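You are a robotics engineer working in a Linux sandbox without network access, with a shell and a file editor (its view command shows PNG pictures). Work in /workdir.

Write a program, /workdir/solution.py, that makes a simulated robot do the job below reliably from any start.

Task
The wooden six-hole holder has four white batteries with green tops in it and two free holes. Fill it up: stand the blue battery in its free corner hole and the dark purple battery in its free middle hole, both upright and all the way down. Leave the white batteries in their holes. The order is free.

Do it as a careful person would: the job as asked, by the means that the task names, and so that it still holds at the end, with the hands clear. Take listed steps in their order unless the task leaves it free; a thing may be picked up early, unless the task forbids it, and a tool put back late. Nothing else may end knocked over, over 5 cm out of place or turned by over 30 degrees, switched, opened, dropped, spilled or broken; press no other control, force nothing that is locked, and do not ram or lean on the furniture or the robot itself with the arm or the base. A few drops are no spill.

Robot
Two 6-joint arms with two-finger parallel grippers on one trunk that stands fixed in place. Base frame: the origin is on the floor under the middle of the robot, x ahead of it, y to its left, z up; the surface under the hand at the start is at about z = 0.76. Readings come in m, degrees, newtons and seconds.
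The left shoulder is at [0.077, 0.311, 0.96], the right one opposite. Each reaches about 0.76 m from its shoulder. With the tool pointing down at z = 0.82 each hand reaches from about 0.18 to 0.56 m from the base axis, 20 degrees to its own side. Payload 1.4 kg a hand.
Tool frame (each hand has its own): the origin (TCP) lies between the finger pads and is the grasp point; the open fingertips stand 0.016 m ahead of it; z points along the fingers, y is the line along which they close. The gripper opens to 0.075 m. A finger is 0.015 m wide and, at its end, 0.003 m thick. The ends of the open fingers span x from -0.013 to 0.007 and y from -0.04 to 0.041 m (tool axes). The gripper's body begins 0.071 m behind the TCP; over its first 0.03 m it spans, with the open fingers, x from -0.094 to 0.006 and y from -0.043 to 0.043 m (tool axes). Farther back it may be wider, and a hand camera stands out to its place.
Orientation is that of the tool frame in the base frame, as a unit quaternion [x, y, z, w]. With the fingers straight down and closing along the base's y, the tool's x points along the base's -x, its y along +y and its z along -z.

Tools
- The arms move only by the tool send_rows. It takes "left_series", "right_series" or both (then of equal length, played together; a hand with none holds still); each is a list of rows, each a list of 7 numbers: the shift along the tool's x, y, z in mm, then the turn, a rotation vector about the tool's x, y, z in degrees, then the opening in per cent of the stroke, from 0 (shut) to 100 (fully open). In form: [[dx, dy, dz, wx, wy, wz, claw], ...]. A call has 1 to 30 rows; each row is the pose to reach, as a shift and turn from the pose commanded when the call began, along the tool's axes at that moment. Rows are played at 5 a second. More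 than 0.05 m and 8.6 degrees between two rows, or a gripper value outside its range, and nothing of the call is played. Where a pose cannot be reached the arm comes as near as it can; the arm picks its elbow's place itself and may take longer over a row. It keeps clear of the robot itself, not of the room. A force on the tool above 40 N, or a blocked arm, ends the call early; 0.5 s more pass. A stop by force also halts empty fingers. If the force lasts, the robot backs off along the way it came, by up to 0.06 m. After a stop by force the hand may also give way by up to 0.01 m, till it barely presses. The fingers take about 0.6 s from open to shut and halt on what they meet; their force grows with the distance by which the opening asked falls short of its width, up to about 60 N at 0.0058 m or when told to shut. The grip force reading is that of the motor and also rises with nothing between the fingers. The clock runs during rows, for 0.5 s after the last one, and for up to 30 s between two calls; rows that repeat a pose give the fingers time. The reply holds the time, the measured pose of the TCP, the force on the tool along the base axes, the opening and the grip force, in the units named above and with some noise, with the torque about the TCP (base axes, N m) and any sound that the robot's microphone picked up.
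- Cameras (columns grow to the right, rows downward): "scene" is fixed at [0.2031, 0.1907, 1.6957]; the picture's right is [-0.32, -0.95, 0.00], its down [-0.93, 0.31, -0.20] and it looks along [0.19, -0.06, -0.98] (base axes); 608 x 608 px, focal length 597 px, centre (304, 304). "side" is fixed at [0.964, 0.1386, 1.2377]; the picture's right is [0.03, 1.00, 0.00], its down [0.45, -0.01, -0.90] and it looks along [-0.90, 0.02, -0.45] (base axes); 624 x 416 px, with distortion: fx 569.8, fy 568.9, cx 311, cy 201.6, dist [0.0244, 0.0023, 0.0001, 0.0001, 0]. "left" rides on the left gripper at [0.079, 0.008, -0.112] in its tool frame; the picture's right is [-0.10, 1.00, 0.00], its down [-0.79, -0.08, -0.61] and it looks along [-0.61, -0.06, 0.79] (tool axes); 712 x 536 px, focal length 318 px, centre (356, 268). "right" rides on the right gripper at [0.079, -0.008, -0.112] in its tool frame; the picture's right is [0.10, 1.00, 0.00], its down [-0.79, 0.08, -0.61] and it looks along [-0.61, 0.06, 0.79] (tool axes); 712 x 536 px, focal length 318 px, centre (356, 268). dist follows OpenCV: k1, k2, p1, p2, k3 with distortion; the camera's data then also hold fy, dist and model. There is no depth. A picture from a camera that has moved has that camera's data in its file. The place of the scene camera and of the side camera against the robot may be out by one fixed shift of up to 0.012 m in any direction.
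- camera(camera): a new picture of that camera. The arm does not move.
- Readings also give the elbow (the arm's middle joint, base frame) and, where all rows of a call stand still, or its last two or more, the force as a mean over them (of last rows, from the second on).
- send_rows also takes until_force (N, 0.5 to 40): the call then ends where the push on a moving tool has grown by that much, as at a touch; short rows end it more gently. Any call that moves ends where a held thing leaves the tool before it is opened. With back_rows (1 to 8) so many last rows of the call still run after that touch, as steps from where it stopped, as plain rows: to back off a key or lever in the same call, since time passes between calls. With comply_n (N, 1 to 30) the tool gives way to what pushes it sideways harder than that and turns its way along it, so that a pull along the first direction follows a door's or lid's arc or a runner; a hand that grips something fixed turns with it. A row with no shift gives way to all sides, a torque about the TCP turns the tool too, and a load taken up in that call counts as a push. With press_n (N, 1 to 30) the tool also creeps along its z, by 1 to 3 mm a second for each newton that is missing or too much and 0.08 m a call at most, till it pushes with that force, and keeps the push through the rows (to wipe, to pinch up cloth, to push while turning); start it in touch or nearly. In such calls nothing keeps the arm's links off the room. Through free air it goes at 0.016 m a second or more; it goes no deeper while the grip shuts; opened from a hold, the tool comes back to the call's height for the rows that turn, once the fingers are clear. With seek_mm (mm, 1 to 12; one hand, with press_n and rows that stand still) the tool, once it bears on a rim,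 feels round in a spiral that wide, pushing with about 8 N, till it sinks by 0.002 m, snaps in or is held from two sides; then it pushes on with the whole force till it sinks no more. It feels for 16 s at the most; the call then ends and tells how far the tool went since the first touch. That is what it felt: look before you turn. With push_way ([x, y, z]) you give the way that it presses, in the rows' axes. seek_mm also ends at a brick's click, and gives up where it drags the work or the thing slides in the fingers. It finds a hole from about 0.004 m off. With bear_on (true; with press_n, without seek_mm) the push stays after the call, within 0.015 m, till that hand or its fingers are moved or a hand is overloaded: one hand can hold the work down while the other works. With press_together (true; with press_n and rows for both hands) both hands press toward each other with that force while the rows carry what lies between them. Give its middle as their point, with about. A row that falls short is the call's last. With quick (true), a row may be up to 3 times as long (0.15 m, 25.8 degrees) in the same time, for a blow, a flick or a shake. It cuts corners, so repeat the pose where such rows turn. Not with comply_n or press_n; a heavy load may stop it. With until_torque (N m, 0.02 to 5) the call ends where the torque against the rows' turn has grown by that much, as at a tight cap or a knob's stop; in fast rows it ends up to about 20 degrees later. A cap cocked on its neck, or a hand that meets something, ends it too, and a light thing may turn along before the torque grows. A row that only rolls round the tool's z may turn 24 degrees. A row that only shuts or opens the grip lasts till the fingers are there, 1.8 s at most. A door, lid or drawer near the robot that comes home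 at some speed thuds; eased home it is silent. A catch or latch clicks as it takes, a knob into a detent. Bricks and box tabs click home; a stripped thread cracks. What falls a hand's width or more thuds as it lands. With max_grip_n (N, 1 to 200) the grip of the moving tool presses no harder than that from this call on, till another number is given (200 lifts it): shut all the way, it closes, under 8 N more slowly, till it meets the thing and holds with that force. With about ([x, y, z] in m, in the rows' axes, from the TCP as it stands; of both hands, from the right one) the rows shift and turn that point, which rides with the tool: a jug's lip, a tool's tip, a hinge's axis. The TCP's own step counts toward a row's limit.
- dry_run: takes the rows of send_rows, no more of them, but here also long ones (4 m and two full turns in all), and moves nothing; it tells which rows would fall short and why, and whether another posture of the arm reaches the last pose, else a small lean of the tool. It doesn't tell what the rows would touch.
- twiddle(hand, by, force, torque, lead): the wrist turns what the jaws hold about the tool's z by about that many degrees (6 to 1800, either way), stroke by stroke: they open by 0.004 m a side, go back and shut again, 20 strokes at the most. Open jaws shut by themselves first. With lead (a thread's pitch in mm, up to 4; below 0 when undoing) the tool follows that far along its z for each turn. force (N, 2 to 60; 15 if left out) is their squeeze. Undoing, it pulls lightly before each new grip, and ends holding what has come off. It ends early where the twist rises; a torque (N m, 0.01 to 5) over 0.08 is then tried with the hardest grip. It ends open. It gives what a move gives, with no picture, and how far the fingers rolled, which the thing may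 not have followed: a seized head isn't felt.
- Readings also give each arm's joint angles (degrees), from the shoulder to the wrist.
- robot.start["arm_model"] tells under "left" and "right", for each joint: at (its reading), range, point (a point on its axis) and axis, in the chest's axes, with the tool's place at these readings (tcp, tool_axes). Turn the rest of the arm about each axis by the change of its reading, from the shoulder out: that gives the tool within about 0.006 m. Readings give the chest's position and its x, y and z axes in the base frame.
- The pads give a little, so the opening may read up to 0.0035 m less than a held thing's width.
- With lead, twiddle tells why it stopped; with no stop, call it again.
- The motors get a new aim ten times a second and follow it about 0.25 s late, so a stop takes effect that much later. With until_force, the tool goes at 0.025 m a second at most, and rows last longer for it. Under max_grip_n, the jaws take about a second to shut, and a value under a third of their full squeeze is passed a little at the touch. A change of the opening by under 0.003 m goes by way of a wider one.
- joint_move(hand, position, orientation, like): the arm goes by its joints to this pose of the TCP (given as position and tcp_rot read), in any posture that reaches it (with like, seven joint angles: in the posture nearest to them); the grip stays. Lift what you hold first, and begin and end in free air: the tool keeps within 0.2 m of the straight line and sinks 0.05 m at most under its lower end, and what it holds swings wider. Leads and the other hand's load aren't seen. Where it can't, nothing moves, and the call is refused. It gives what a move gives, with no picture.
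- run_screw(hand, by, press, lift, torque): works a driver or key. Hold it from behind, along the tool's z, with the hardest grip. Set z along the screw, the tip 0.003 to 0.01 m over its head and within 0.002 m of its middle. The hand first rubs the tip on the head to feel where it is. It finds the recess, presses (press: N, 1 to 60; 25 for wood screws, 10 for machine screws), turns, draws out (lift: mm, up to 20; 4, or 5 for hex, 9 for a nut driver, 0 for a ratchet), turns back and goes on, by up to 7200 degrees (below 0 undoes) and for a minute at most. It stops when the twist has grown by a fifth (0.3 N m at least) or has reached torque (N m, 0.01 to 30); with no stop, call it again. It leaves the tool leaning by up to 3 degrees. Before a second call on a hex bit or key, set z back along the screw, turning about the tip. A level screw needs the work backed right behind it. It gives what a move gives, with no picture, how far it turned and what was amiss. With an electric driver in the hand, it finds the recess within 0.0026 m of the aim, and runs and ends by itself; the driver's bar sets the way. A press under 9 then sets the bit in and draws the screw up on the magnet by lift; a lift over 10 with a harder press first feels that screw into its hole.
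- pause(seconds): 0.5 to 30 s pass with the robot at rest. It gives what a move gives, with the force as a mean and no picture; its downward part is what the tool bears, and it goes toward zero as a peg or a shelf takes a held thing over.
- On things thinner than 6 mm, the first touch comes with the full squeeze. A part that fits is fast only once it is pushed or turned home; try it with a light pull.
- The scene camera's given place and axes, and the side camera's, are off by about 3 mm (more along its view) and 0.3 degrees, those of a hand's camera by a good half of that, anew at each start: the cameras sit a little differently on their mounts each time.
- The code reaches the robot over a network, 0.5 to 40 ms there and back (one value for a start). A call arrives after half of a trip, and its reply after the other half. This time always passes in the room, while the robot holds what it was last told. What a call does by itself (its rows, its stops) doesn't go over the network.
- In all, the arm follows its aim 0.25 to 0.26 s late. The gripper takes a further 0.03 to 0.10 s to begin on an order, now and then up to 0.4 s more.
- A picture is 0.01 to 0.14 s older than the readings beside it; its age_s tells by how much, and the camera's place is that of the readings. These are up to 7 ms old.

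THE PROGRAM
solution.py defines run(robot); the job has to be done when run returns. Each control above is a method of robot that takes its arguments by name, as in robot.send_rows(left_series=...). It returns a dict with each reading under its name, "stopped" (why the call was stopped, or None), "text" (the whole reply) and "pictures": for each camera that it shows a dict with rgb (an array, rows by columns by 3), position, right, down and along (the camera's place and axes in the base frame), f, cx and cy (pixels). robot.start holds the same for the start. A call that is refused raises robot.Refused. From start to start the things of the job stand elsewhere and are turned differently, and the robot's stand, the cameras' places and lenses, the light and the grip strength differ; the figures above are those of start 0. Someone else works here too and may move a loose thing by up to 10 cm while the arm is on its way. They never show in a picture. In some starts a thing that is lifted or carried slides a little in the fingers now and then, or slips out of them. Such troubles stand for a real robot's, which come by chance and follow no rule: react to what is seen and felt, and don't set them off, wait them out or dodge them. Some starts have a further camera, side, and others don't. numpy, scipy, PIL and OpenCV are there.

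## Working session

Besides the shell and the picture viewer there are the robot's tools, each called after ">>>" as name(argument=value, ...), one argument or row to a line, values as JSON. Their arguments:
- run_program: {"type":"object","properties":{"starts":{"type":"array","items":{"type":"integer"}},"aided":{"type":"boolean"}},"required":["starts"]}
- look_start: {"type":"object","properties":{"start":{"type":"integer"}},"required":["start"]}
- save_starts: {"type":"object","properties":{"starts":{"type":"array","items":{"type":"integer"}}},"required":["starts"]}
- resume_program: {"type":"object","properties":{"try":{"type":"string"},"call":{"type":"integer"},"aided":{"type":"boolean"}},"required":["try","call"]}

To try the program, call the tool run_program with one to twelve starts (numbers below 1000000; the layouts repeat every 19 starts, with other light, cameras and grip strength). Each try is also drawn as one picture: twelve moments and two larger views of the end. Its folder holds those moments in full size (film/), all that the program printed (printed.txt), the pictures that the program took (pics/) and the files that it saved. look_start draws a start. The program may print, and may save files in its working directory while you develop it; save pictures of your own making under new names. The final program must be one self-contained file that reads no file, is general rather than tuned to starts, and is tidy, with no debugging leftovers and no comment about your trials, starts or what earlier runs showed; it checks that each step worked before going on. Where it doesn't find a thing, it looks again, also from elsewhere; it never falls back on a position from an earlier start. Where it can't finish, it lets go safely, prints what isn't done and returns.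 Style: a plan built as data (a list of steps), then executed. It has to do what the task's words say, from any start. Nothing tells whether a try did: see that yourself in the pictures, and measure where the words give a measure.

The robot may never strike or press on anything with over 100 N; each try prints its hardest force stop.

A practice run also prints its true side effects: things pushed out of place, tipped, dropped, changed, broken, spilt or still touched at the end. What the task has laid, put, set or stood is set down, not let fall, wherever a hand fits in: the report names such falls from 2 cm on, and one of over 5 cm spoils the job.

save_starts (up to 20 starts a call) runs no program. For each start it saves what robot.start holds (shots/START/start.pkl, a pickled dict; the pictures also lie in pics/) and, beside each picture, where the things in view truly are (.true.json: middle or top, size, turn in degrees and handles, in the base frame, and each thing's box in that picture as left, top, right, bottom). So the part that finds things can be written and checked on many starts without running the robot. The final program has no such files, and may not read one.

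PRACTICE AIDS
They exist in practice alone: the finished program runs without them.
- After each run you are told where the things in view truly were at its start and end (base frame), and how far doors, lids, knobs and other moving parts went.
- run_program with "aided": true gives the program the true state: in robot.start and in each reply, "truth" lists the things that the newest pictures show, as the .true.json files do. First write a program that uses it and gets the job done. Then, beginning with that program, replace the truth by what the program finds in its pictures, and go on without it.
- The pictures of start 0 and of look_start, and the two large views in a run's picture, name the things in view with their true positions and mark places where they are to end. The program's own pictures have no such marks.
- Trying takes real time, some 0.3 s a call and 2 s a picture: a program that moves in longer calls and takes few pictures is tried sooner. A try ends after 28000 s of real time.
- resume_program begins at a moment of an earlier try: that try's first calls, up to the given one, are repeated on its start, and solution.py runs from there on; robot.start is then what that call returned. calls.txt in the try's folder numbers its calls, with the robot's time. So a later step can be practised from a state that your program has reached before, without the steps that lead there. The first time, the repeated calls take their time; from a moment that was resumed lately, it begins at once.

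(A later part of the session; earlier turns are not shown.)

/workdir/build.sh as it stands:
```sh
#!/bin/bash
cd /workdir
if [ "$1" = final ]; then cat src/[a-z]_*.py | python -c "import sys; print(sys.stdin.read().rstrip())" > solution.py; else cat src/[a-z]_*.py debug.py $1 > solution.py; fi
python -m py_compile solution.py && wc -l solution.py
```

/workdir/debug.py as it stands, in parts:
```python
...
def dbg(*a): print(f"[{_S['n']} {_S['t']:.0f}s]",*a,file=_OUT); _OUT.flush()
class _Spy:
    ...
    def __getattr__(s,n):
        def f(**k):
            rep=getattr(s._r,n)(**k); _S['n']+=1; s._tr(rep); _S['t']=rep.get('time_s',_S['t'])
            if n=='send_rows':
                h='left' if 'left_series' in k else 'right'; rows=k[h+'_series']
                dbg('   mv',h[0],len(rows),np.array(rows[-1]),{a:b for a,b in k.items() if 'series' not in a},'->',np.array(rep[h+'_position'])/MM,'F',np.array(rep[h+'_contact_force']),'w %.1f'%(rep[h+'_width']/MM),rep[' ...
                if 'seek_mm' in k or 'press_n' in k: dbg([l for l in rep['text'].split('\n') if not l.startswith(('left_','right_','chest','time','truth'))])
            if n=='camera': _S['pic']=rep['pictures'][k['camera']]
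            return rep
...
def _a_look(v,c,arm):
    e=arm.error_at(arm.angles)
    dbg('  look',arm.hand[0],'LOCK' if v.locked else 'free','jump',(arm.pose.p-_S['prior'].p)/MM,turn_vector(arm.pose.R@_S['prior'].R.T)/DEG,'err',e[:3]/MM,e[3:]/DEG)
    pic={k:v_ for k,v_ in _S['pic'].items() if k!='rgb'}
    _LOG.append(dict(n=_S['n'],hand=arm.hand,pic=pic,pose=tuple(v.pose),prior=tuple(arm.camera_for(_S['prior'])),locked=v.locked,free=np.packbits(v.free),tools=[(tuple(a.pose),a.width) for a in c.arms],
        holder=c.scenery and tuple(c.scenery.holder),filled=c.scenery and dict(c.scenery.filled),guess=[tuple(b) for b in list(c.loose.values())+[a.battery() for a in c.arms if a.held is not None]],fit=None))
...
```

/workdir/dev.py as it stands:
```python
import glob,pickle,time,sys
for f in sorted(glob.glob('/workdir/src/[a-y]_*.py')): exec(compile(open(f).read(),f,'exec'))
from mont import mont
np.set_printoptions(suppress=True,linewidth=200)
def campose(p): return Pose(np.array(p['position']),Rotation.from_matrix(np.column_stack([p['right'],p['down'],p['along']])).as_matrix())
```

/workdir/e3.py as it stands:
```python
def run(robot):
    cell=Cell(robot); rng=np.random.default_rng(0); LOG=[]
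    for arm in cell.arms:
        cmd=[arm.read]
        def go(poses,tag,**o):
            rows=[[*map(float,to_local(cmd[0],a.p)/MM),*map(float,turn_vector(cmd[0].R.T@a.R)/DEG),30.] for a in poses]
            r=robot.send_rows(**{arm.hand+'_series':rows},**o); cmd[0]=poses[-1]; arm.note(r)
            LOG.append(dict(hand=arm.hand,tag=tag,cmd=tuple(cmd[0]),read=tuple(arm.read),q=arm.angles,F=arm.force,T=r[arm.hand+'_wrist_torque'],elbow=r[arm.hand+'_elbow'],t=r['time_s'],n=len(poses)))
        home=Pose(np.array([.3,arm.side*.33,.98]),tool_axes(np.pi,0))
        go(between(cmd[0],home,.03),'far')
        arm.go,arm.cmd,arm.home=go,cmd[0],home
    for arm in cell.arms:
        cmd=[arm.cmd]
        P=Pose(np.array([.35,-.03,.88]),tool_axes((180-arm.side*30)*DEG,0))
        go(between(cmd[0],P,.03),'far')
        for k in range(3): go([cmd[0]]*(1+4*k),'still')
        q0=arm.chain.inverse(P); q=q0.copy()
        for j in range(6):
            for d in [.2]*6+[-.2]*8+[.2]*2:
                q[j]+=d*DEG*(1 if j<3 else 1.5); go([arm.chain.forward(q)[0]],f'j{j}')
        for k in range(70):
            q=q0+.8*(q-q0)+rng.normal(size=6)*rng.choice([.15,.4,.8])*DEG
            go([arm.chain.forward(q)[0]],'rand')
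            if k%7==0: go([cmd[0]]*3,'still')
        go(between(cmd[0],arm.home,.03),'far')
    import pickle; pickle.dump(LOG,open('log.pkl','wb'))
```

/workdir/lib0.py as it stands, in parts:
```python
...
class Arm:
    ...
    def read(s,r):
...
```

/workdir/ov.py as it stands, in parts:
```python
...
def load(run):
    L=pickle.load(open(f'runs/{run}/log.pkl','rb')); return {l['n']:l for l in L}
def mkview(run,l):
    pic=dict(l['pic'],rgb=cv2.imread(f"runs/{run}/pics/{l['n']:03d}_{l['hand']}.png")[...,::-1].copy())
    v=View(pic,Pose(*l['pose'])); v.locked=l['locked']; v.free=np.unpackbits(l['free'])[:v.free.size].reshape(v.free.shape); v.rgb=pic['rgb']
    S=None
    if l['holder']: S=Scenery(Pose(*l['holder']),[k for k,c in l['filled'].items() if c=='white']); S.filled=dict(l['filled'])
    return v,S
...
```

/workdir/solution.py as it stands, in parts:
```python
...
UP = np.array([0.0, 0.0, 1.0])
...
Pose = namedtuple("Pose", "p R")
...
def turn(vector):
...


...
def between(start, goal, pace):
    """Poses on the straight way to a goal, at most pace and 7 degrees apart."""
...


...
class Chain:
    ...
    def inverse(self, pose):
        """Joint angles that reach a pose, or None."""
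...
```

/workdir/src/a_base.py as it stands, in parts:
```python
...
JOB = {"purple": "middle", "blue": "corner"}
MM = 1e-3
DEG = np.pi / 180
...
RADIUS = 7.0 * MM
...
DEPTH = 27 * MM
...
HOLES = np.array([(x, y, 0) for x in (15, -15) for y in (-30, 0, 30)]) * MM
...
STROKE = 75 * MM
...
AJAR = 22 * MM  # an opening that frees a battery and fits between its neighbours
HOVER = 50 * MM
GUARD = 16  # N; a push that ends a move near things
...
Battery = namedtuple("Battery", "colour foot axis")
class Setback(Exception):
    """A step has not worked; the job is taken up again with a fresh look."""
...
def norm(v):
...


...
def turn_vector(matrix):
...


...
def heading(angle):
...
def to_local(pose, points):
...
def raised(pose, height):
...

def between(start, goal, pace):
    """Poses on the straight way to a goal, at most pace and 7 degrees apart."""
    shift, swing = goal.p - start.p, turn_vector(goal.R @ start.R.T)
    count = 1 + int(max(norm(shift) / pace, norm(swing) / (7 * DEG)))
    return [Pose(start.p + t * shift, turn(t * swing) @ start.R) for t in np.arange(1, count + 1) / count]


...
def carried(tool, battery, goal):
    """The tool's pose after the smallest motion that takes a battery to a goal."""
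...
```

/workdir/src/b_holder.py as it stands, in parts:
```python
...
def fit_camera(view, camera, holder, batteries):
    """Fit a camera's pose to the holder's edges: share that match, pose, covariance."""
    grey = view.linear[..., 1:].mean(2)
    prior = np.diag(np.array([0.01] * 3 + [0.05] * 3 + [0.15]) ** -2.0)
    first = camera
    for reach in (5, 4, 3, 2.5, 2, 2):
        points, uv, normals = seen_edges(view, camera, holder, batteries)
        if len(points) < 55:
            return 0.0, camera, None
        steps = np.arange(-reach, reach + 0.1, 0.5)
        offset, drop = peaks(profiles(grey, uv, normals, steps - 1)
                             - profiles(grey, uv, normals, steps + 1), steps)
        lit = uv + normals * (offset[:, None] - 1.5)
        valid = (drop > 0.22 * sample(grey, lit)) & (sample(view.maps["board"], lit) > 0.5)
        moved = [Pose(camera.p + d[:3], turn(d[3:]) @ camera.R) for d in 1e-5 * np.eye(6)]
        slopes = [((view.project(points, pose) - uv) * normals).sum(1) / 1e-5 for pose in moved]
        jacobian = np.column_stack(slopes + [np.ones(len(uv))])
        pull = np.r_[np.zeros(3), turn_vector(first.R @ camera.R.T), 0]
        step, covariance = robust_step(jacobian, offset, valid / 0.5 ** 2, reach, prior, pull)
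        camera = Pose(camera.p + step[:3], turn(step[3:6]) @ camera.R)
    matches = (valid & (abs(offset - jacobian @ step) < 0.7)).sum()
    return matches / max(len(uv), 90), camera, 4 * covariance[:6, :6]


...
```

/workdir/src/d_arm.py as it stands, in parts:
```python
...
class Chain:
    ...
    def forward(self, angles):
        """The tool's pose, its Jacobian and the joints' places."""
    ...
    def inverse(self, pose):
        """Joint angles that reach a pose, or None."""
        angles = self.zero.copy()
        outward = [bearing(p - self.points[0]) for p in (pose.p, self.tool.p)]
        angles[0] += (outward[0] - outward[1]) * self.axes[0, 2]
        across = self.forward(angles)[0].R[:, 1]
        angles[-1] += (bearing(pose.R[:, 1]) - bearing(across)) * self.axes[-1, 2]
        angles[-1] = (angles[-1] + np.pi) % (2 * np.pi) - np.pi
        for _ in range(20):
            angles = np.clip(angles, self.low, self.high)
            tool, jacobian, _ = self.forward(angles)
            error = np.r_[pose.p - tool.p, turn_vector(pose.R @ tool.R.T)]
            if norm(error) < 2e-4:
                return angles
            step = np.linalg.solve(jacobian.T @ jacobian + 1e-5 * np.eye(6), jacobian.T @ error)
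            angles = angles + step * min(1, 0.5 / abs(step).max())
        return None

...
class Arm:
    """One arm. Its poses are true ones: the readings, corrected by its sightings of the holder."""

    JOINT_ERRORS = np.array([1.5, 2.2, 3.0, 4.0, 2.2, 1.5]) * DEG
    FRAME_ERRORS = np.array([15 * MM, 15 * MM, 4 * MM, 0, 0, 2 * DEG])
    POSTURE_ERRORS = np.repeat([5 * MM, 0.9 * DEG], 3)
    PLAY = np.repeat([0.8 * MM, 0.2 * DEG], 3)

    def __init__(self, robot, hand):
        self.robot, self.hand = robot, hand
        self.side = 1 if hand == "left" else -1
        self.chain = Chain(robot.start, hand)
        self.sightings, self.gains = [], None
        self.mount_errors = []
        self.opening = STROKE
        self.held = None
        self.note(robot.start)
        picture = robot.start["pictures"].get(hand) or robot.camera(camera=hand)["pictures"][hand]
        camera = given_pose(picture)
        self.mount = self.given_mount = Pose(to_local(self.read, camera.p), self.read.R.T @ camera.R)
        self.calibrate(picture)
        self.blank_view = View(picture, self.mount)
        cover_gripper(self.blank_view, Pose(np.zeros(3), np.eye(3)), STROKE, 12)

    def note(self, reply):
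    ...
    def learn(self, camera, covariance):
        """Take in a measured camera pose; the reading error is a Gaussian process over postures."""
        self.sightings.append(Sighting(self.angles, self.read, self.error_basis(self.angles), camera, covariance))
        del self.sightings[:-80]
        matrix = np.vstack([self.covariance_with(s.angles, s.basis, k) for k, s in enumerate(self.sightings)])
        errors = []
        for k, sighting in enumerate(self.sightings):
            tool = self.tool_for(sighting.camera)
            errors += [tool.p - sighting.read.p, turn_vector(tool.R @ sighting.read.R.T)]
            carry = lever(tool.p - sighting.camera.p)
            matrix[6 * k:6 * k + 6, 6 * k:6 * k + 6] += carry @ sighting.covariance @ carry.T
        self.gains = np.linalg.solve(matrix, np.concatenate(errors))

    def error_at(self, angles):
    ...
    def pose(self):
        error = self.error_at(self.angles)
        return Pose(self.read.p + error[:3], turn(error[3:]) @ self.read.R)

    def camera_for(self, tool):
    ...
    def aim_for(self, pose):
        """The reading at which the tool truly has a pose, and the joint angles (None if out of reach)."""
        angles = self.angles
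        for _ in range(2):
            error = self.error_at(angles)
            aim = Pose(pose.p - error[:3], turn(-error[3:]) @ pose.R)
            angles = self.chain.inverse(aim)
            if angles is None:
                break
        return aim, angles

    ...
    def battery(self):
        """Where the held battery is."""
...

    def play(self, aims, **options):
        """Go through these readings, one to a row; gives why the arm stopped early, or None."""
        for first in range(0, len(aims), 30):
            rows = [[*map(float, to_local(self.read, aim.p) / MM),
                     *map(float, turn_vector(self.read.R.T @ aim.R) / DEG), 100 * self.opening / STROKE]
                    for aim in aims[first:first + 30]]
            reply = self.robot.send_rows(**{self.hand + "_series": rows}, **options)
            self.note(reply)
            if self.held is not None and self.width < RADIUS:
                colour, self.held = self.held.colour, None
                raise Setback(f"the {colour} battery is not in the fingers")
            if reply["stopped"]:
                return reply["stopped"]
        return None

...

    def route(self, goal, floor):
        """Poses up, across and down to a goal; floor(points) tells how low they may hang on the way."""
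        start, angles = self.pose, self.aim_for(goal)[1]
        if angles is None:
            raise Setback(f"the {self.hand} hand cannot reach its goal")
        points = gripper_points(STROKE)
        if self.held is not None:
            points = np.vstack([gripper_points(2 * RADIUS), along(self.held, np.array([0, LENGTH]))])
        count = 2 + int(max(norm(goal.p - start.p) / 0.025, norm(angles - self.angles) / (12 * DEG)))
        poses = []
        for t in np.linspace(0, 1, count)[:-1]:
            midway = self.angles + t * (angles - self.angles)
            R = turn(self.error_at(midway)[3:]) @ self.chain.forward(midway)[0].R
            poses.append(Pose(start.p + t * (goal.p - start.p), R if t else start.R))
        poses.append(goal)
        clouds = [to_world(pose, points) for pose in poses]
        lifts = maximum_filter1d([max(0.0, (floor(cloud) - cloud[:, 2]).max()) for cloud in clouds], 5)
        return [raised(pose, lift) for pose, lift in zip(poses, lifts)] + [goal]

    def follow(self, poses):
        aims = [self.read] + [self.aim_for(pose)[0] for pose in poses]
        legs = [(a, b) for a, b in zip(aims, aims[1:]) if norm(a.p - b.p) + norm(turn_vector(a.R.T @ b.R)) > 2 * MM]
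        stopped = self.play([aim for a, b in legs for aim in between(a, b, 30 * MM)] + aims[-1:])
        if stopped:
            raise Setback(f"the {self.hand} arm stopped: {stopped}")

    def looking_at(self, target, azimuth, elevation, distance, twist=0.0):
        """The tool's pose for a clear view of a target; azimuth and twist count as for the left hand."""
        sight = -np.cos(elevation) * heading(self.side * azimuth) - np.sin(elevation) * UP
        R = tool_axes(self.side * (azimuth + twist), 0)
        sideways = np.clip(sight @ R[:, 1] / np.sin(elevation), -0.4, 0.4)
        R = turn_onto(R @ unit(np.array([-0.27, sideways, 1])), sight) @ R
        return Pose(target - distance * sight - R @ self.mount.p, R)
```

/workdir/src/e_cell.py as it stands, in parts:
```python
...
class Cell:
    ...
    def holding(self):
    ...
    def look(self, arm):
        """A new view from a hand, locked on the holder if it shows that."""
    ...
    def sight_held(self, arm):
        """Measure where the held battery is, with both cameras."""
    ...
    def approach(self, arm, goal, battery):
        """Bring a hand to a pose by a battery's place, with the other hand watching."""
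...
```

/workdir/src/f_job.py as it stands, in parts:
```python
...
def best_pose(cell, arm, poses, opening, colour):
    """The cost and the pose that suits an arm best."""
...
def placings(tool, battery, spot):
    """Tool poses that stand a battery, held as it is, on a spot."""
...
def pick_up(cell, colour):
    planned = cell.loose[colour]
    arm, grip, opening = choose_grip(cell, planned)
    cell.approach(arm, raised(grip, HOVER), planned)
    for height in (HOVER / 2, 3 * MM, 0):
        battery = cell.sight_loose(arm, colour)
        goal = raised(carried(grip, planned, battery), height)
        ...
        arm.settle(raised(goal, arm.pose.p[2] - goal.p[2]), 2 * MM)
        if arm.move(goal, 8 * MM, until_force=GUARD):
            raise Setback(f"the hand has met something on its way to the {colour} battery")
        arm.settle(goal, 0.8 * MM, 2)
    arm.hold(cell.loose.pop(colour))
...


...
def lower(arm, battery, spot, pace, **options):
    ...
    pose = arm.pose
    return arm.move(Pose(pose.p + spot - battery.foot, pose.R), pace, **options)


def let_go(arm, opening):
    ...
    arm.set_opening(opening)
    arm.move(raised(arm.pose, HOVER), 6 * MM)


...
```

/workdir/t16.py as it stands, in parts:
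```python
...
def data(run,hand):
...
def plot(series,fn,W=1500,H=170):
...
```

View /workdir/v/m.png

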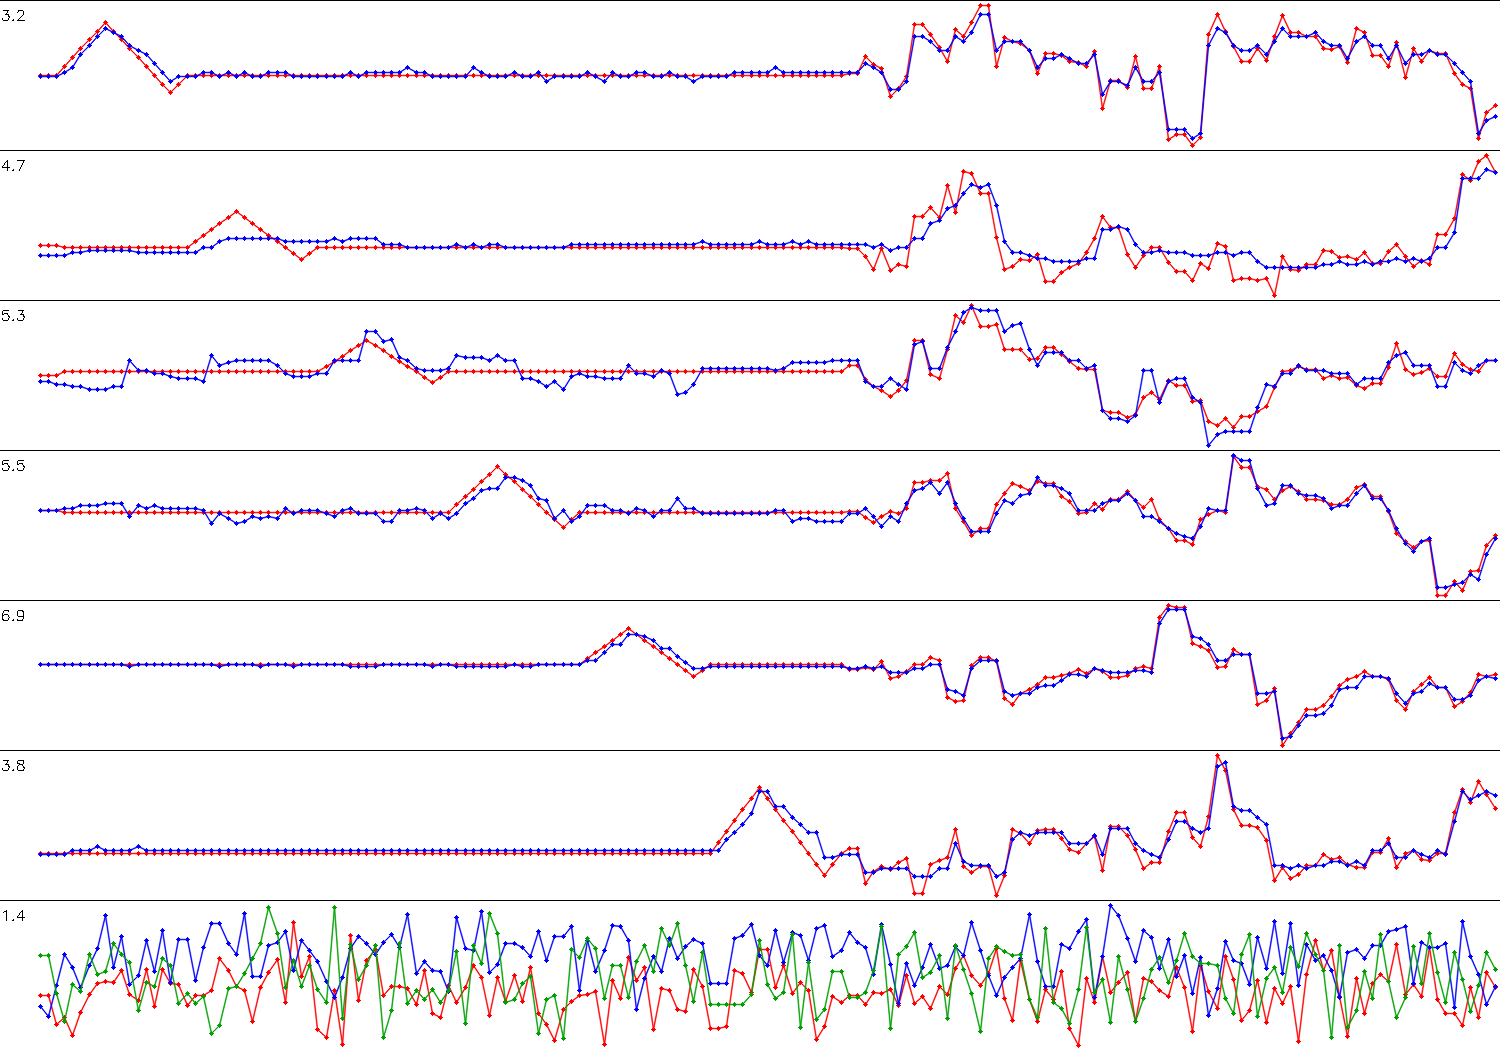

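```bash
cd /workdir; python - <<'EOF'
s=open('ov.py').read()
s=s.replace("""    L=pickle.load(open(f'runs/{run}/log.pkl','rb')); return""","""    L=pickle.load(open(f'runs/{run}/log.pkl','rb'))
    F=[f for f in sorted(glob.glob(f'runs/{run}/pics/*t.png'),key=lambda f:int(f.split('/')[-1].split('_')[0])) if '/000_' not in f]
    for l in L: l['file']=F[l['k']] if 'k' in l else F[[m['n'] for m in L].index(l['n'])]
    return""")
s=s.replace("""cv2.imread(f"runs/{run}/pics/{l['n']:03d}_{l['hand']}.png")""","cv2.imread(l['file'])")
open('ov.py','w').write(s)
s=open('debug.py').read()
s=s.replace("if n=='camera': _S['pic']=rep['pictures'][k['camera']]","if n=='camera': _S['pic']=rep['pictures'][k['camera']]; _S['k']=_S.get('k',-1)+1")
s=s.replace("dict(n=_S['n'],","dict(n=_S['n'],k=_S['k'],q=arm.angles,read=tuple(arm.read),F=arm.force,truth=dict(_S['truth']),")
open('debug.py','w').write(s)
EOF
python ov.py 005_start1 38 48 69 39 49 70
cat > t17.py <<'EOF'
from t16 import *
np.set_printoptions(precision=2)
for run in ('006_start1','006_start4'):
  for hand in ('left','right'):
    ch,L,qc,qr=data(run,hand); q=np.array([l['q'] for l in L])/DEG
    tau=np.array([ch.forward(l['q'])[1].T@np.r_[l['F'],l['T']] for l in L]); e=qc-q
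    K=[np.polyfit(e[:,j]*DEG,-tau[:,j],1) for j in range(6)]
    print(run,hand,'q',q[0],'K',np.array(K)[:,0],'res',np.array([(-tau[:,j]-np.polyval(K[j],e[:,j]*DEG)).std() for j in range(6)]),'taumax',np.percentile(abs(tau),95,0))
    p=np.array([l['read'][0] for l in L])/MM; c=np.array([l['cmd'][0] for l in L])/MM; tags=np.array([l['tag'] for l in L])
    d=np.diff(p-c,axis=0)
    print({t:d[tags[1:]==t].std(0) for t in ('still','j4','j5','rand')})
EOF
python t17.py
```

```text
006_start1 left q [47.  51.9 51.6 75.9 90.  17. ] K [37.7   0.9  20.92 81.03  9.31  5.94] res [0.24 0.83 1.44 1.16 0.1  0.08] taumax [0.5  1.56 2.69 2.19 0.2  0.16]
{'still': array([0.17, 0.32, 0.23]), 'j4': array([0.98, 0.82, 1.38]), 'j5': array([0.29, 0.23, 0.33]), 'rand': array([2.  , 1.47, 3.55])}
006_start1 right q [41.5 39.8 73.3 66.5 89.8 11.7] K [29.05  6.93 68.9  27.4   7.66  9.08] res [0.22 0.55 1.12 0.88 0.1  0.05] taumax [0.44 1.09 2.29 1.75 0.2  0.11]
{'still': array([0.29, 0.23, 0.11]), 'j4': array([0.5 , 0.6 , 0.25]), 'j5': array([0.59, 0.43, 0.38]), 'rand': array([1.7 , 1.71, 3.23])}
006_start4 left q [46.9 51.3 52.3 75.6 89.9 16.8] K [ 31.46 -20.3   26.18  54.54   3.65   3.62] res [0.23 0.75 1.42 1.21 0.1  0.09] taumax [0.48 1.42 2.52 2.22 0.18 0.17]
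{'still': array([0.16, 0.15, 0.11]), 'j4': array([0.67, 0.31, 1.33]), 'j5': array([0.36, 0.38, 0.8 ]), 'rand': array([1.56, 1.75, 3.36])}
006_start4 right q [41.5 39.5 73.7 66.  89.7 11.7] K [27.86 -6.91 84.04 17.94  9.26  6.32] res [0.22 0.51 1.1  0.89 0.1  0.05] taumax [0.43 1.   2.28 1.87 0.2  0.11]
{'still': array([0.17, 0.15, 0.17]), 'j4': array([0.57, 0.49, 0.2 ]), 'j5': array([0.17, 0.27, 0.15]), 'rand': array([1.87, 1.89, 3.03])}
```

View /workdir/v/m.png

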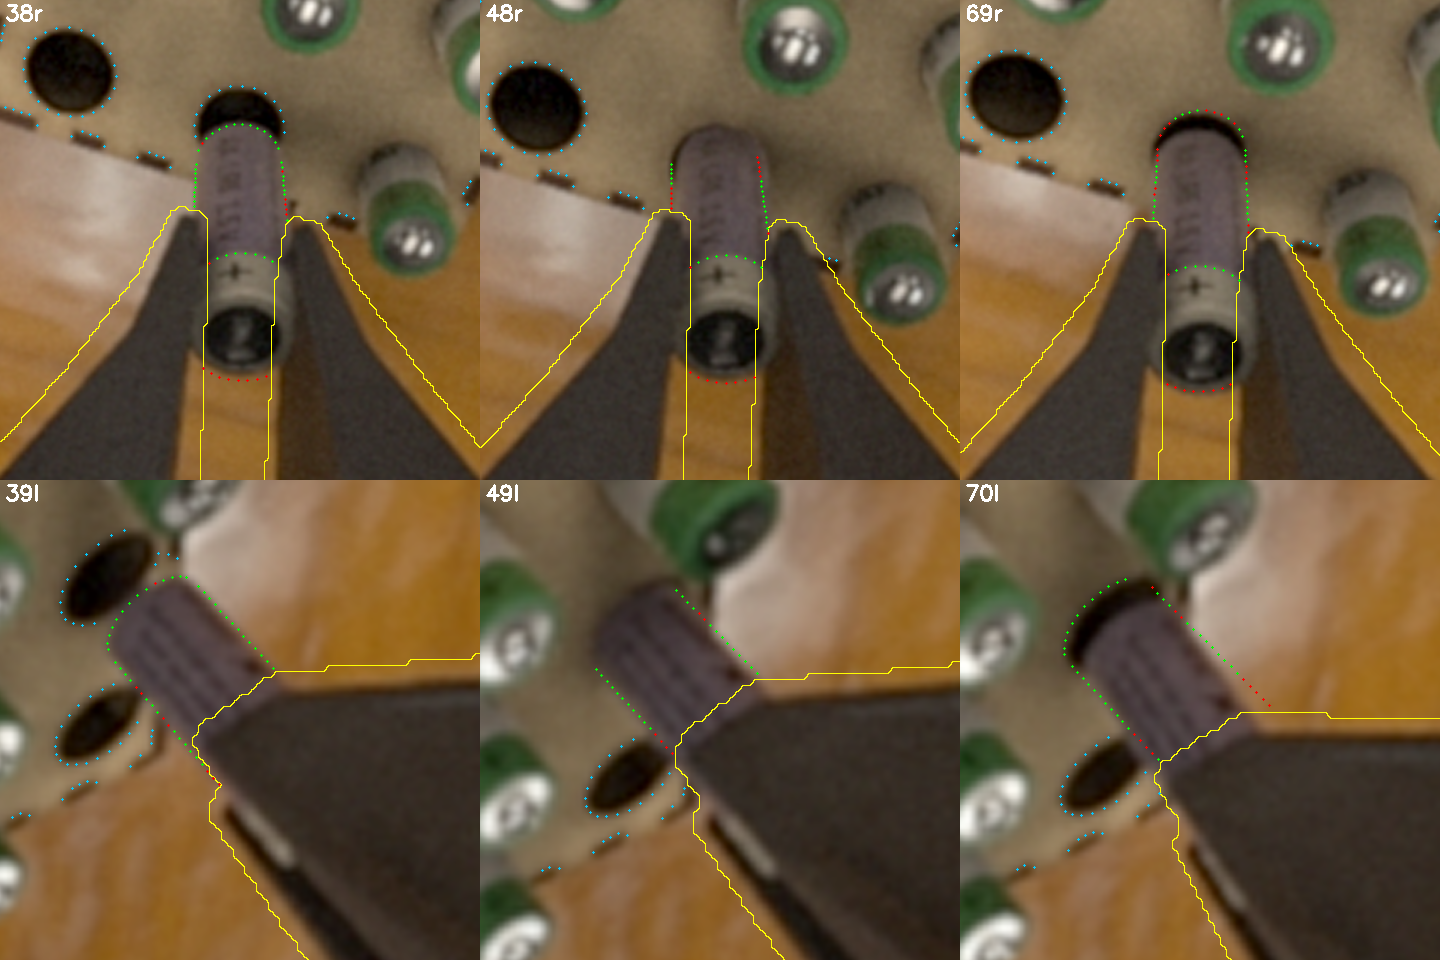

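```bash
cd /workdir; python - <<'EOF'
s=open('e3.py').read()
i=s.index("        for k in range(3): go"); j=s.index("        go(between(cmd[0],arm.home")
s=s[:i]+'''        q0=arm.chain.inverse(P); base=arm.chain.points[0]
        def sw(d):
            R=turn(d*MM/.43*UP); return Pose(base+R@(cmd[0].p-base),R@cmd[0].R)
        if arm.hand=='left':
          for d in (.03,.15,.4,1,3):
            for k in range(20): go([sw(d*(-1)**k)],f'a{d}')
          for k in range(20): go([sw((-1)**k)]*3,'rep3')
          for k in range(20): go([sw((-1)**k*t) for t in np.arange(1,11)/10],'slow10')
          for k in range(20): go([sw((-1)**k)],'until',until_force=20)
          for k in range(20): go([sw(1),sw(0)],'back')
          for k in range(20): go([Pose(cmd[0].p,turn((-1)**k*DEG*UP)@cmd[0].R)],'roll')
        else:
          for k in range(30):
            T=Pose(P.p+rng.normal(size=3)*3*MM,P.R); q=arm.chain.inverse(T); J=arm.chain.forward(q)[1]
            def off(a):
                d=J@(a*np.array([.25,.75,.35,.35,.35,.3])*DEG); return Pose(T.p+d[:3],turn(d[3:])@T.R)
            go([off(-1.5),off(-1.5),off(1),off(1)],'oneway'); go([T],'relax')
'''+s[j:]
open('e4.py','w').write(s)
EOF
cat src/[a-z]_*.py e4.py > solution.py
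```

```text
(no output)
```

>>> run_program(
  starts=[1],
  aided=true,
)

```text
start 1: the program ran to its end; ended at 272 s after 266 calls; force stops 0; side effects: none; picture: runs/007_start1/film.png
truly, at the start (base frame, m): zinc carbon battery middle [0.41, 0.075, 0.767], turned -180.0 degrees; wooden battery holder front left hole top [0.338, -0.085, 0.763], turned 90.0 degrees; alkaline battery middle [0.404, -0.121, 0.785], turned -148.0 degrees; wooden battery holder front middle hole top [0.338, -0.055, 0.763], turned 90.0 degrees; square wooden frame middle [0.326, 0.123, 0.761], turned 90.0 degrees; rechargeable battery middle [0.308, -0.085, 0.788], turned 90.0 degrees; rechargeable battery middle [0.308, -0.055, 0.788], turned 90.0 degrees; rechargeable battery middle [0.308, -0.025, 0.788], turned 90.0 degrees; rechargeable battery middle [0.338, -0.025, 0.788], turned 90.0 degrees; wooden battery holder middle [0.323, -0.055, 0.775], turned 90.0 degrees; paper label middle [0.523, 0.128, 0.76], turned 90.0 degrees; fourth label right end middle [0.523, 0.151, 0.76], turned to -0.0 degrees (shut -150.0, open 150.0); fourth label left end middle [0.523, 0.106, 0.76], turned to -0.0 degrees (shut -150.0, open 150.0); motor rig first spring contact middle [0.396, 0.342, 0.775], slid to -0.0 (shut 0.0, open 0.004); torch head middle [0.56, 0.25, 0.821], turned 90.0 degrees; first label right end middle [0.483, -0.204, 0.76], turned to -0.0 degrees (shut -150.0, open 150.0)
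truly, at the end (base frame, m): zinc carbon battery middle [0.41, 0.075, 0.767], turned -180.0 degrees; wooden battery holder front left hole top [0.338, -0.085, 0.763], turned 90.0 degrees; alkaline battery middle [0.404, -0.121, 0.785], turned -148.0 degrees; wooden battery holder front middle hole top [0.338, -0.055, 0.763], turned 90.0 degrees; propeller middle [0.342, 0.44, 0.826], turned to -0.0 degrees (shut 0.0, open 360.0); motor rig second spring contact middle [0.344, 0.372, 0.775], slid to -0.0 (shut 0.0, open 0.004); motor rig first spring contact middle [0.396, 0.342, 0.775], slid to -0.0 (shut 0.0, open 0.004); motor test rig middle [0.36, 0.4, 0.801], turned 90.0 degrees; motor switch middle [0.395, 0.433, 0.795], turned to -0.0 degrees (shut 0.0, open 34.0); charger fourth spring contact middle [0.422, -0.455, 0.793], slid to -0.0 (shut 0.0, open 0.004); charger third spring contact middle [0.422, -0.485, 0.793], slid to -0.0 (shut 0.0, open 0.004); charger start button middle [0.456, -0.455, 0.787], slid to -0.0 (shut 0.0, open 0.002); charger second spring contact middle [0.422, -0.515, 0.793], slid to -0.0 (shut 0.0, open 0.004); battery charger middle [0.42, -0.5, 0.78], turned 90.0 degrees; first label left end middle [0.483, -0.248, 0.76], turned to -0.0 degrees (shut -150.0, open 150.0); square wooden frame middle [0.326, 0.123, 0.761], turned 90.0 degrees
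truly, parts that move: fourth label right end turns from -150 (shut) to 150 (open) degrees: -0 at the start, -0 to -0 on the way, -0 at the end; fourth label left end turns from -150 (shut) to 150 (open) degrees: -0 at the start, -0 to -0 on the way, -0 at the end; motor rig first spring contact slides from 0 (shut) to 4 (open) mm: -0 at the start, -0 to -0 on the way, -0 at the end; first label right end turns from -150 (shut) to 150 (open) degrees: -0 at the start, -0 to -0 on the way, -0 at the end; propeller turns from 0 (shut) to 360 (open) degrees: -0 at the start, -0 to -0 on the way, -0 at the end; motor rig second spring contact slides from 0 (shut) to 4 (open) mm: -0 at the start, -0 to -0 on the way, -0 at the end; motor switch turns from 0 (shut) to 34 (open) degrees: -0 at the start, -0 to -0 on the way, -0 at the end; charger fourth spring contact slides from 0 (shut) to 4 (open) mm: -0 at the start, -0 to -0 on the way, -0 at the end
```

```bash
cd /workdir; cat > t17.py <<'EOF'
from t16 import *
np.set_printoptions(precision=2)
run='007_start1'
for hand in ('right','left'):
    ch,L,qc,qr=data(run,hand); q=np.array([l['q'] for l in L])/DEG
    p=np.array([l['read'][0] for l in L])/MM; c=np.array([l['cmd'][0] for l in L])/MM; tags=np.array([l['tag'] for l in L])
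    for t in dict.fromkeys(tags):
        m=tags==t; print(hand,t,'p-c mean',(p-c)[m].mean(0),'std',(p-c)[m].std(0),'q-qc mean',(q-qc)[m].mean(0),'std',(q-qc)[m].std(0))
F=np.array([l['F'] for l in L])
plot([(qc[:,j],q[:,j]) for j in range(4)]+[(p-c).T,F.T],'v/m.png',H=150)
EOF
python t17.py
```

```text
right oneway p-c mean [2.58 1.08 5.3 ] std [0.91 0.76 1.25] q-qc mean [-0.19 -0.69 -0.28 -0.1  -0.16 -0.23] std [0.11 0.2  0.27 0.23 0.1  0.17]
right relax p-c mean [-0.57 -1.05 -0.44] std [0.77 0.6  1.19] q-qc mean [-0.05  0.07  0.01  0.2   0.06  0.04] std [0.09 0.17 0.24 0.17 0.07 0.14]
left a0.03 p-c mean [ 0.83 -1.17  2.8 ] std [0.14 0.05 0.09] q-qc mean [-0.03 -0.4  -0.07 -0.13  0.   -0.02] std [0.   0.05 0.05 0.04 0.   0.  ]
left a0.15 p-c mean [ 0.24 -0.44  2.08] std [0.37 0.43 0.38] q-qc mean [ 0.01 -0.35  0.01 -0.07  0.   -0.02] std [0.05 0.02 0.07 0.09 0.   0.  ]
left a0.4 p-c mean [-0.43 -0.13  1.63] std [0.26 0.32 0.32] q-qc mean [ 0.03 -0.26  0.08 -0.02  0.09 -0.02] std [0.05 0.03 0.06 0.05 0.04 0.  ]
left a1 p-c mean [-0.6  -0.12  1.47] std [0.38 0.35 0.3 ] q-qc mean [ 0.06 -0.25  0.1   0.01  0.1  -0.02] std [0.08 0.   0.08 0.09 0.   0.  ]
left a3 p-c mean [-0.09 -0.44  1.92] std [0.84 0.83 1.13] q-qc mean [ 0.04 -0.2  -0.11  0.08 -0.   -0.05] std [0.12 0.05 0.25 0.11 0.02 0.05]
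left rep3 p-c mean [ 0.27 -0.2   2.08] std [0.31 0.22 0.39] q-qc mean [-0.02 -0.15 -0.22  0.15  0.   -0.02] std [0.04 0.02 0.11 0.08 0.   0.  ]
left slow10 p-c mean [ 0.33 -0.43  1.97] std [0.41 0.43 0.55] q-qc mean [-0.02 -0.04 -0.44  0.29  0.   -0.02] std [0.06 0.06 0.14 0.09 0.   0.02]
left until p-c mean [ 0.52 -0.48  2.76] std [0.39 0.34 0.69] q-qc mean [-0.03  0.04 -0.75  0.51  0.   -0.01] std [0.06 0.02 0.14 0.08 0.   0.04]
left back p-c mean [ 0.39 -0.13  1.32] std [0.17 0.2  0.31] q-qc mean [-0.03  0.07 -0.5   0.35  0.    0.04] std [0.03 0.04 0.06 0.05 0.   0.05]
left roll p-c mean [ 0.1  -0.17 -0.26] std [0.49 0.59 0.91] q-qc mean [-0.02  0.17 -0.24  0.1   0.    0.09] std [0.06 0.06 0.21 0.14 0.   0.29]
```

View /workdir/v/m.png

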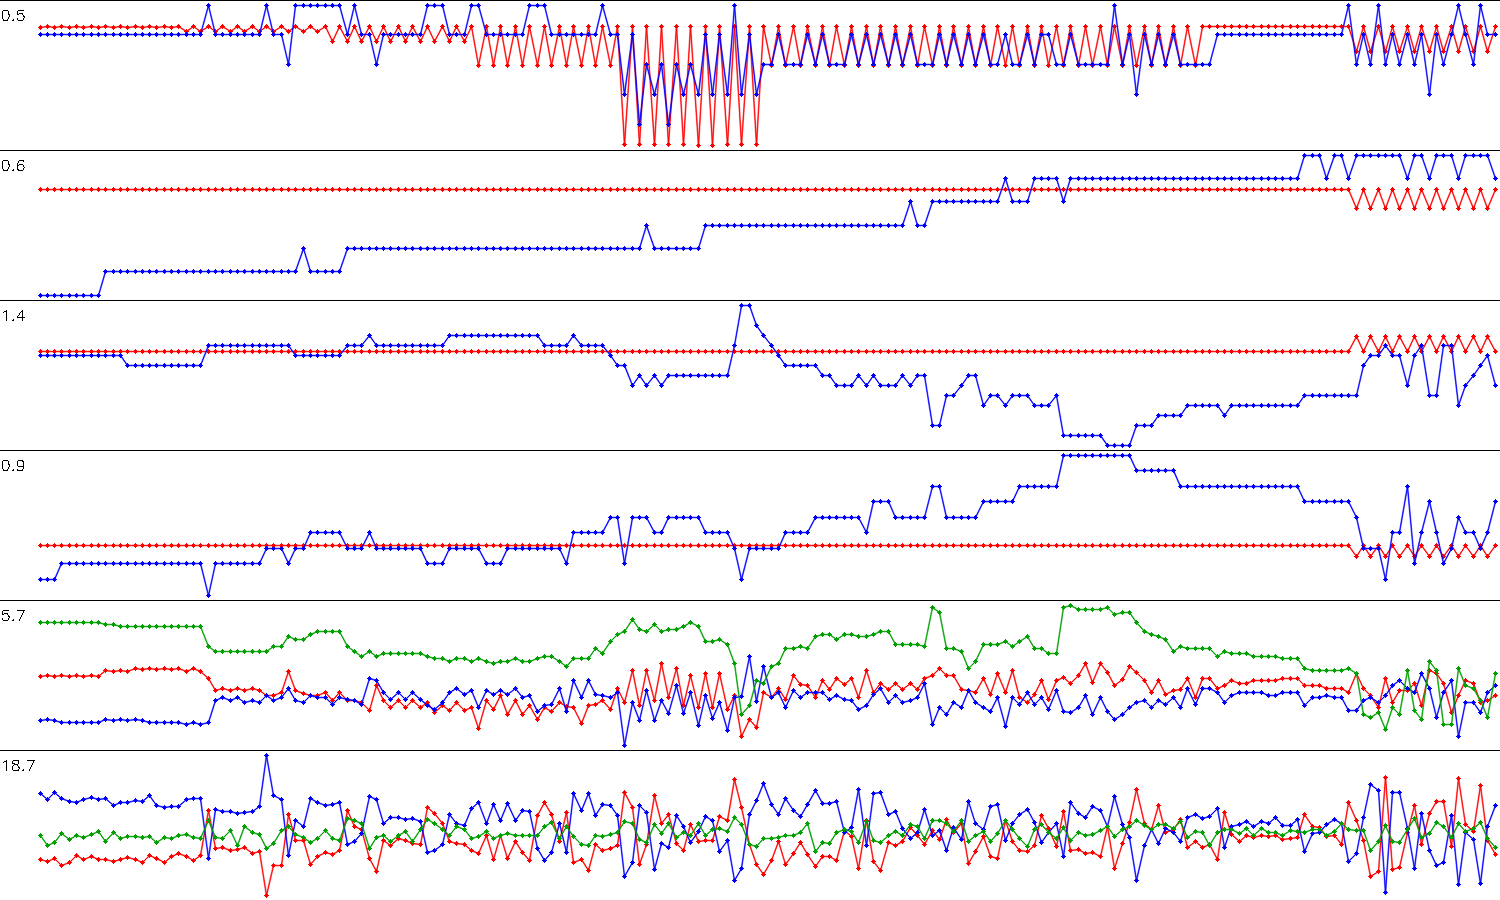

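```bash
cd /workdir; python - <<'EOF'
p='src/a_base.py'; s=open(p).read()
s=s.replace('''def between(start, goal, pace):
    """Poses on the straight way to a goal, at most pace and 7 degrees apart."""
    shift, swing = goal.p - start.p, turn_vector(goal.R @ start.R.T)
    count = 1 + int(max(norm(shift) / pace, norm(swing) / (7 * DEG)))
    return [Pose(start.p + t * shift, turn(t * swing) @ start.R) for t in np.arange(1, count + 1) / count]
''','''def motion(start, goal):
    """The shift and the turn from one pose to another, as six numbers."""
    return np.r_[goal.p - start.p, turn_vector(goal.R @ start.R.T)]


def displaced(pose, change):
    return Pose(pose.p + change[:3], turn(change[3:]) @ pose.R)


def between(start, goal, pace):
    """Poses on the straight way to a goal, at most pace and 5 degrees apart."""
    change = motion(start, goal)
    count = 1 + int(max(norm(change[:3]) / pace, norm(change[3:]) / (5 * DEG)))
    return [displaced(start, t * change) for t in np.arange(1, count + 1) / count]
''')
open(p,'w').write(s)
p='src/b_holder.py'; s=open(p).read()
s=s.replace("[Pose(camera.p + d[:3], turn(d[3:]) @ camera.R) for d in","[displaced(camera, d) for d in")
s=s.replace("camera = Pose(camera.p + step[:3], turn(step[3:6]) @ camera.R)","camera = displaced(camera, step[:6])")
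open(p,'w').write(s)
p='src/d_arm.py'; s=open(p).read()
s=s.replace("error = np.r_[pose.p - tool.p, turn_vector(pose.R @ tool.R.T)]","error = motion(tool, pose)")
s=s.replace("errors += [tool.p - sighting.read.p, turn_vector(tool.R @ sighting.read.R.T)]","errors.append(motion(sighting.read, tool))")
s=s.replace('''        error = self.error_at(self.angles)
        return Pose(self.read.p + error[:3], turn(error[3:]) @ self.read.R)
''','''        return displaced(self.read, self.error_at(self.angles))
''')
s=s.replace('''            error = self.error_at(angles)
            aim = Pose(pose.p - error[:3], turn(-error[3:]) @ pose.R)
''','''            aim = displaced(pose, -self.error_at(angles))
''')
s=s.replace('''    PLAY = np.repeat([0.8 * MM, 0.2 * DEG], 3)
''','''    PLAY = np.repeat([0.8 * MM, 0.2 * DEG], 3)
    TRAIL = np.array([0.18, 0.7, 0.28, 0.18, 0.18, 0.22]) * DEG  # how far friction holds each joint back
''')
s=s.replace('''        self.note(robot.start)
''','''        self.note(robot.start)
        self.command = self.read
''')
i=s.index("    def play("); j=s.index("    def route(")
s=s[:i]+'''    def play(self, commands, **options):
        """Send these poses, one to a row; gives why the arm stopped early, or None."""
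        for first in range(0, len(commands), 30):
            batch = commands[first:first + 30]
            rows = [[*map(float, to_local(self.command, pose.p) / MM),
                     *map(float, turn_vector(self.command.R.T @ pose.R) / DEG), 100 * self.opening / STROKE]
                    for pose in batch]
            reply = self.robot.send_rows(**{self.hand + "_series": rows}, **options)
            self.note(reply)

            # What friction cannot explain of the way left to go is written off.
            jacobian = self.chain.forward(self.angles)[1]
            trail = np.linalg.lstsq(jacobian, motion(self.read, batch[-1]), rcond=1e-3)[0]
            trail = (np.clip(trail, -self.TRAIL, self.TRAIL) + np.clip(trail, -2 * self.TRAIL, 2 * self.TRAIL)) / 2
            guided = reply["stopped"] or "press_n" in options
            self.command = self.read if guided else displaced(self.read, jacobian @ trail)

            if self.held is not None and self.width < RADIUS:
                colour, self.held = self.held.colour, None
                raise Setback(f"the {colour} battery is not in the fingers")
            if reply["stopped"]:
                return reply["stopped"]
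        return None

    def set_opening(self, opening, **options):
        self.opening = opening
        self.play([self.command] * 2, **options)

    def move(self, poses, pace=30 * MM, **options):
        """Go straight through poses, by at most pace to a row, leading each joint by what it trails."""
        before, commands = self.read, []
        for pose in poses:
            aim, angles = self.aim_for(pose)
            change = motion(before, aim)
            if norm(change) > 2 * MM or (pose is poses[-1] and not commands):
                jacobian = self.chain.forward(self.angles if angles is None else angles)[1]
                way = np.clip(np.linalg.lstsq(jacobian, change, rcond=1e-3)[0] / (0.15 * DEG), -1, 1)
                commands += [displaced(row, jacobian @ (way * self.TRAIL)) for row in between(before, aim, pace)]
                before = aim
        return self.play(commands, **options)

    def follow(self, poses, pace=30 * MM, **options):
        """Move where nothing should be in the way."""
        stopped = self.move(poses, pace, **options)
        if stopped:
            raise Setback(f"the {self.hand} arm has stopped ({stopped})")

    def settle(self, pose, tolerance, tries=4):
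        """Work off what the soft joints have left undone."""
        for _ in range(tries):
            if norm(motion(self.pose, pose) * (1, 1, 0.5, 0.05, 0.05, 0.02)) < tolerance:
                break
            self.follow([pose], 8 * MM)

'''+s[j:]
i=s.index("    def follow(self, poses):"); j=s.index("    def looking_at(")
s=s[:i]+s[j:]
open(p,'w').write(s)
p='src/f_job.py'; s=open(p).read()
s=s.replace('''        if arm.move(goal, 8 * MM, until_force=GUARD):
            raise Setback(f"the hand has met something on its way to the {colour} battery")
''','''        arm.follow([goal], 8 * MM, until_force=GUARD)
''')
s=s.replace("arm.settle(goal, 0.8 * MM, 2)","arm.settle(goal, 1.2 * MM, 2)")
s=s.replace("arm.move(Pose(pose.p + spot - battery.foot, pose.R), pace","arm.move([Pose(pose.p + spot - battery.foot, pose.R)], pace")
s=s.replace("arm.move(raised(arm.pose, HOVER), 6 * MM)","arm.follow([raised(arm.pose, HOVER)], 6 * MM)")
open(p,'w').write(s)
EOF
cat > e5.py <<'EOF'

def insert(cell, colour):
    arm, scenery = cell.holding(), cell.scenery
    mouth = scenery.mouth(JOB[colour]); rng=np.random.default_rng(1)
    cost, pose = best_pose(cell, arm, placings(arm.pose, arm.battery(), mouth - DEPTH * UP), AJAR, colour)
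    cell.approach(arm, raised(pose, DEPTH + 25 * MM), Battery(colour, mouth, UP))
    def to(h,off=np.zeros(3)): return carried(arm.pose, arm.battery(), Battery(colour, mouth+off+h*MM*UP, UP))
    def rep(tag):
        cell.look(arm); b=arm.battery(); T=_S['truth']
        dbg('REP',tag,(b.foot-mouth)/MM,b.axis[:2]/DEG,'true',(np.array(T[colour]['centre'])-T['H']['centre']-HOLES[1]-[0,0,.04])/MM,T[colour]['tilt'],'H',T['H']['centre'],T['H']['yaw'])
    for k in range(8):
        cell.sight_held(arm)
        off=heading(rng.uniform(0,6.3))*(0,1.5)[k%2]*MM
        arm.settle(to(8,off),1.5*MM); arm.settle(to(3,off),.8*MM)
        rep('before')
        arm.play([arm.command]*2,seek_mm=(3,3,5,5)[k%4],press_n=(4,8)[k//4],push_way=[float(x) for x in -UP@arm.pose.R])
        rep('after')
        arm.follow([raised(arm.pose,mouth[2]+22*MM-arm.battery().foot[2])],5*MM)
    raise Setback('end')
EOF
./build.sh e5.py
```

```text
1388 solution.py
```

>>> run_program(
  starts=[1],
  aided=true,
)

```text
start 1: the program ran to its end; ended at 224 s after 115 calls; force stops 0; side effects: cell task is still touched; picture: runs/008_start1/film.png
truly, at the start (base frame, m): zinc carbon battery middle [0.41, 0.075, 0.767], turned -180.0 degrees; wooden battery holder front left hole top [0.338, -0.085, 0.763], turned 90.0 degrees; alkaline battery middle [0.404, -0.121, 0.785], turned -148.0 degrees; wooden battery holder front middle hole top [0.338, -0.055, 0.763], turned 90.0 degrees; square wooden frame middle [0.326, 0.123, 0.761], turned 90.0 degrees; rechargeable battery middle [0.308, -0.085, 0.788], turned 90.0 degrees; rechargeable battery middle [0.308, -0.055, 0.788], turned 90.0 degrees; rechargeable battery middle [0.308, -0.025, 0.788], turned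 90.0 degrees; rechargeable battery middle [0.338, -0.025, 0.788], turned 90.0 degrees; wooden battery holder middle [0.323, -0.055, 0.775], turned 90.0 degrees; paper label middle [0.523, 0.128, 0.76], turned 90.0 degrees; fourth label right end middle [0.523, 0.151, 0.76], turned to -0.0 degrees (shut -150.0, open 150.0); fourth label left end middle [0.523, 0.106, 0.76], turned to -0.0 degrees (shut -150.0, open 150.0); motor rig first spring contact middle [0.396, 0.342, 0.775], slid to -0.0 (shut 0.0, open 0.004); torch head middle [0.56, 0.25, 0.821], turned 90.0 degrees; first label right end middle [0.483, -0.204, 0.76], turned to -0.0 degrees (shut -150.0, open 150.0)
truly, at the end (base frame, m): zinc carbon battery middle [0.41, 0.075, 0.767], turned -180.0 degrees; wooden battery holder front left hole top [0.338, -0.084, 0.763], turned 90.0 degrees; alkaline battery middle [0.337, -0.044, 0.821], turned -159.0 degrees; wooden battery holder front middle hole top [0.338, -0.054, 0.763], turned 90.0 degrees; rechargeable battery middle [0.338, -0.024, 0.788], turned 90.0 degrees; rechargeable battery middle [0.308, -0.054, 0.788], turned 90.0 degrees; rechargeable battery middle [0.308, -0.024, 0.788], turned 90.0 degrees; wooden battery holder middle [0.323, -0.054, 0.775], turned 90.0 degrees; rechargeable battery middle [0.308, -0.084, 0.788], turned 90.0 degrees; square wooden frame middle [0.326, 0.123, 0.761], turned 90.0 degrees; long wooden template middle [0.504, -0.05, 0.761], turned 90.0 degrees; second label right end middle [0.526, -0.088, 0.76], turned to -0.0 degrees (shut -150.0, open 150.0); paper label middle [0.526, 0.01, 0.76], turned 90.0 degrees; paper label middle [0.526, -0.11, 0.76], turned 90.0 degrees; third label right end middle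 [0.526, 0.033, 0.76], turned to -0.0 degrees (shut -150.0, open 150.0); second label left end middle [0.526, -0.132, 0.76], turned to -0.0 degrees (shut -150.0, open 150.0)
truly, parts that move: fourth label right end turns from -150 (shut) to 150 (open) degrees: -0 at the start, -0 to -0 on the way, -0 at the end; fourth label left end turns from -150 (shut) to 150 (open) degrees: -0 at the start, -0 to -0 on the way, -0 at the end; motor rig first spring contact slides from 0 (shut) to 4 (open) mm: -0 at the start, -0 to -0 on the way, -0 at the end; first label right end turns from -150 (shut) to 150 (open) degrees: -0 at the start, -0 to -0 on the way, -0 at the end; motor rig second spring contact slides from 0 (shut) to 4 (open) mm: -0 at the start, -0 to -0 on the way, -0 at the end; propeller turns from 0 (shut) to 360 (open) degrees: -0 at the start, -0 to -0 on the way, -0 at the end; first label left end turns from -150 (shut) to 150 (open) degrees: -0 at the start, -0 to -0 on the way, -0 at the end; third label right end turns from -150 (shut) to 150 (open) degrees: -0 at the start, -0 to -0 on the way, -0 at the end
Setback: end.
```

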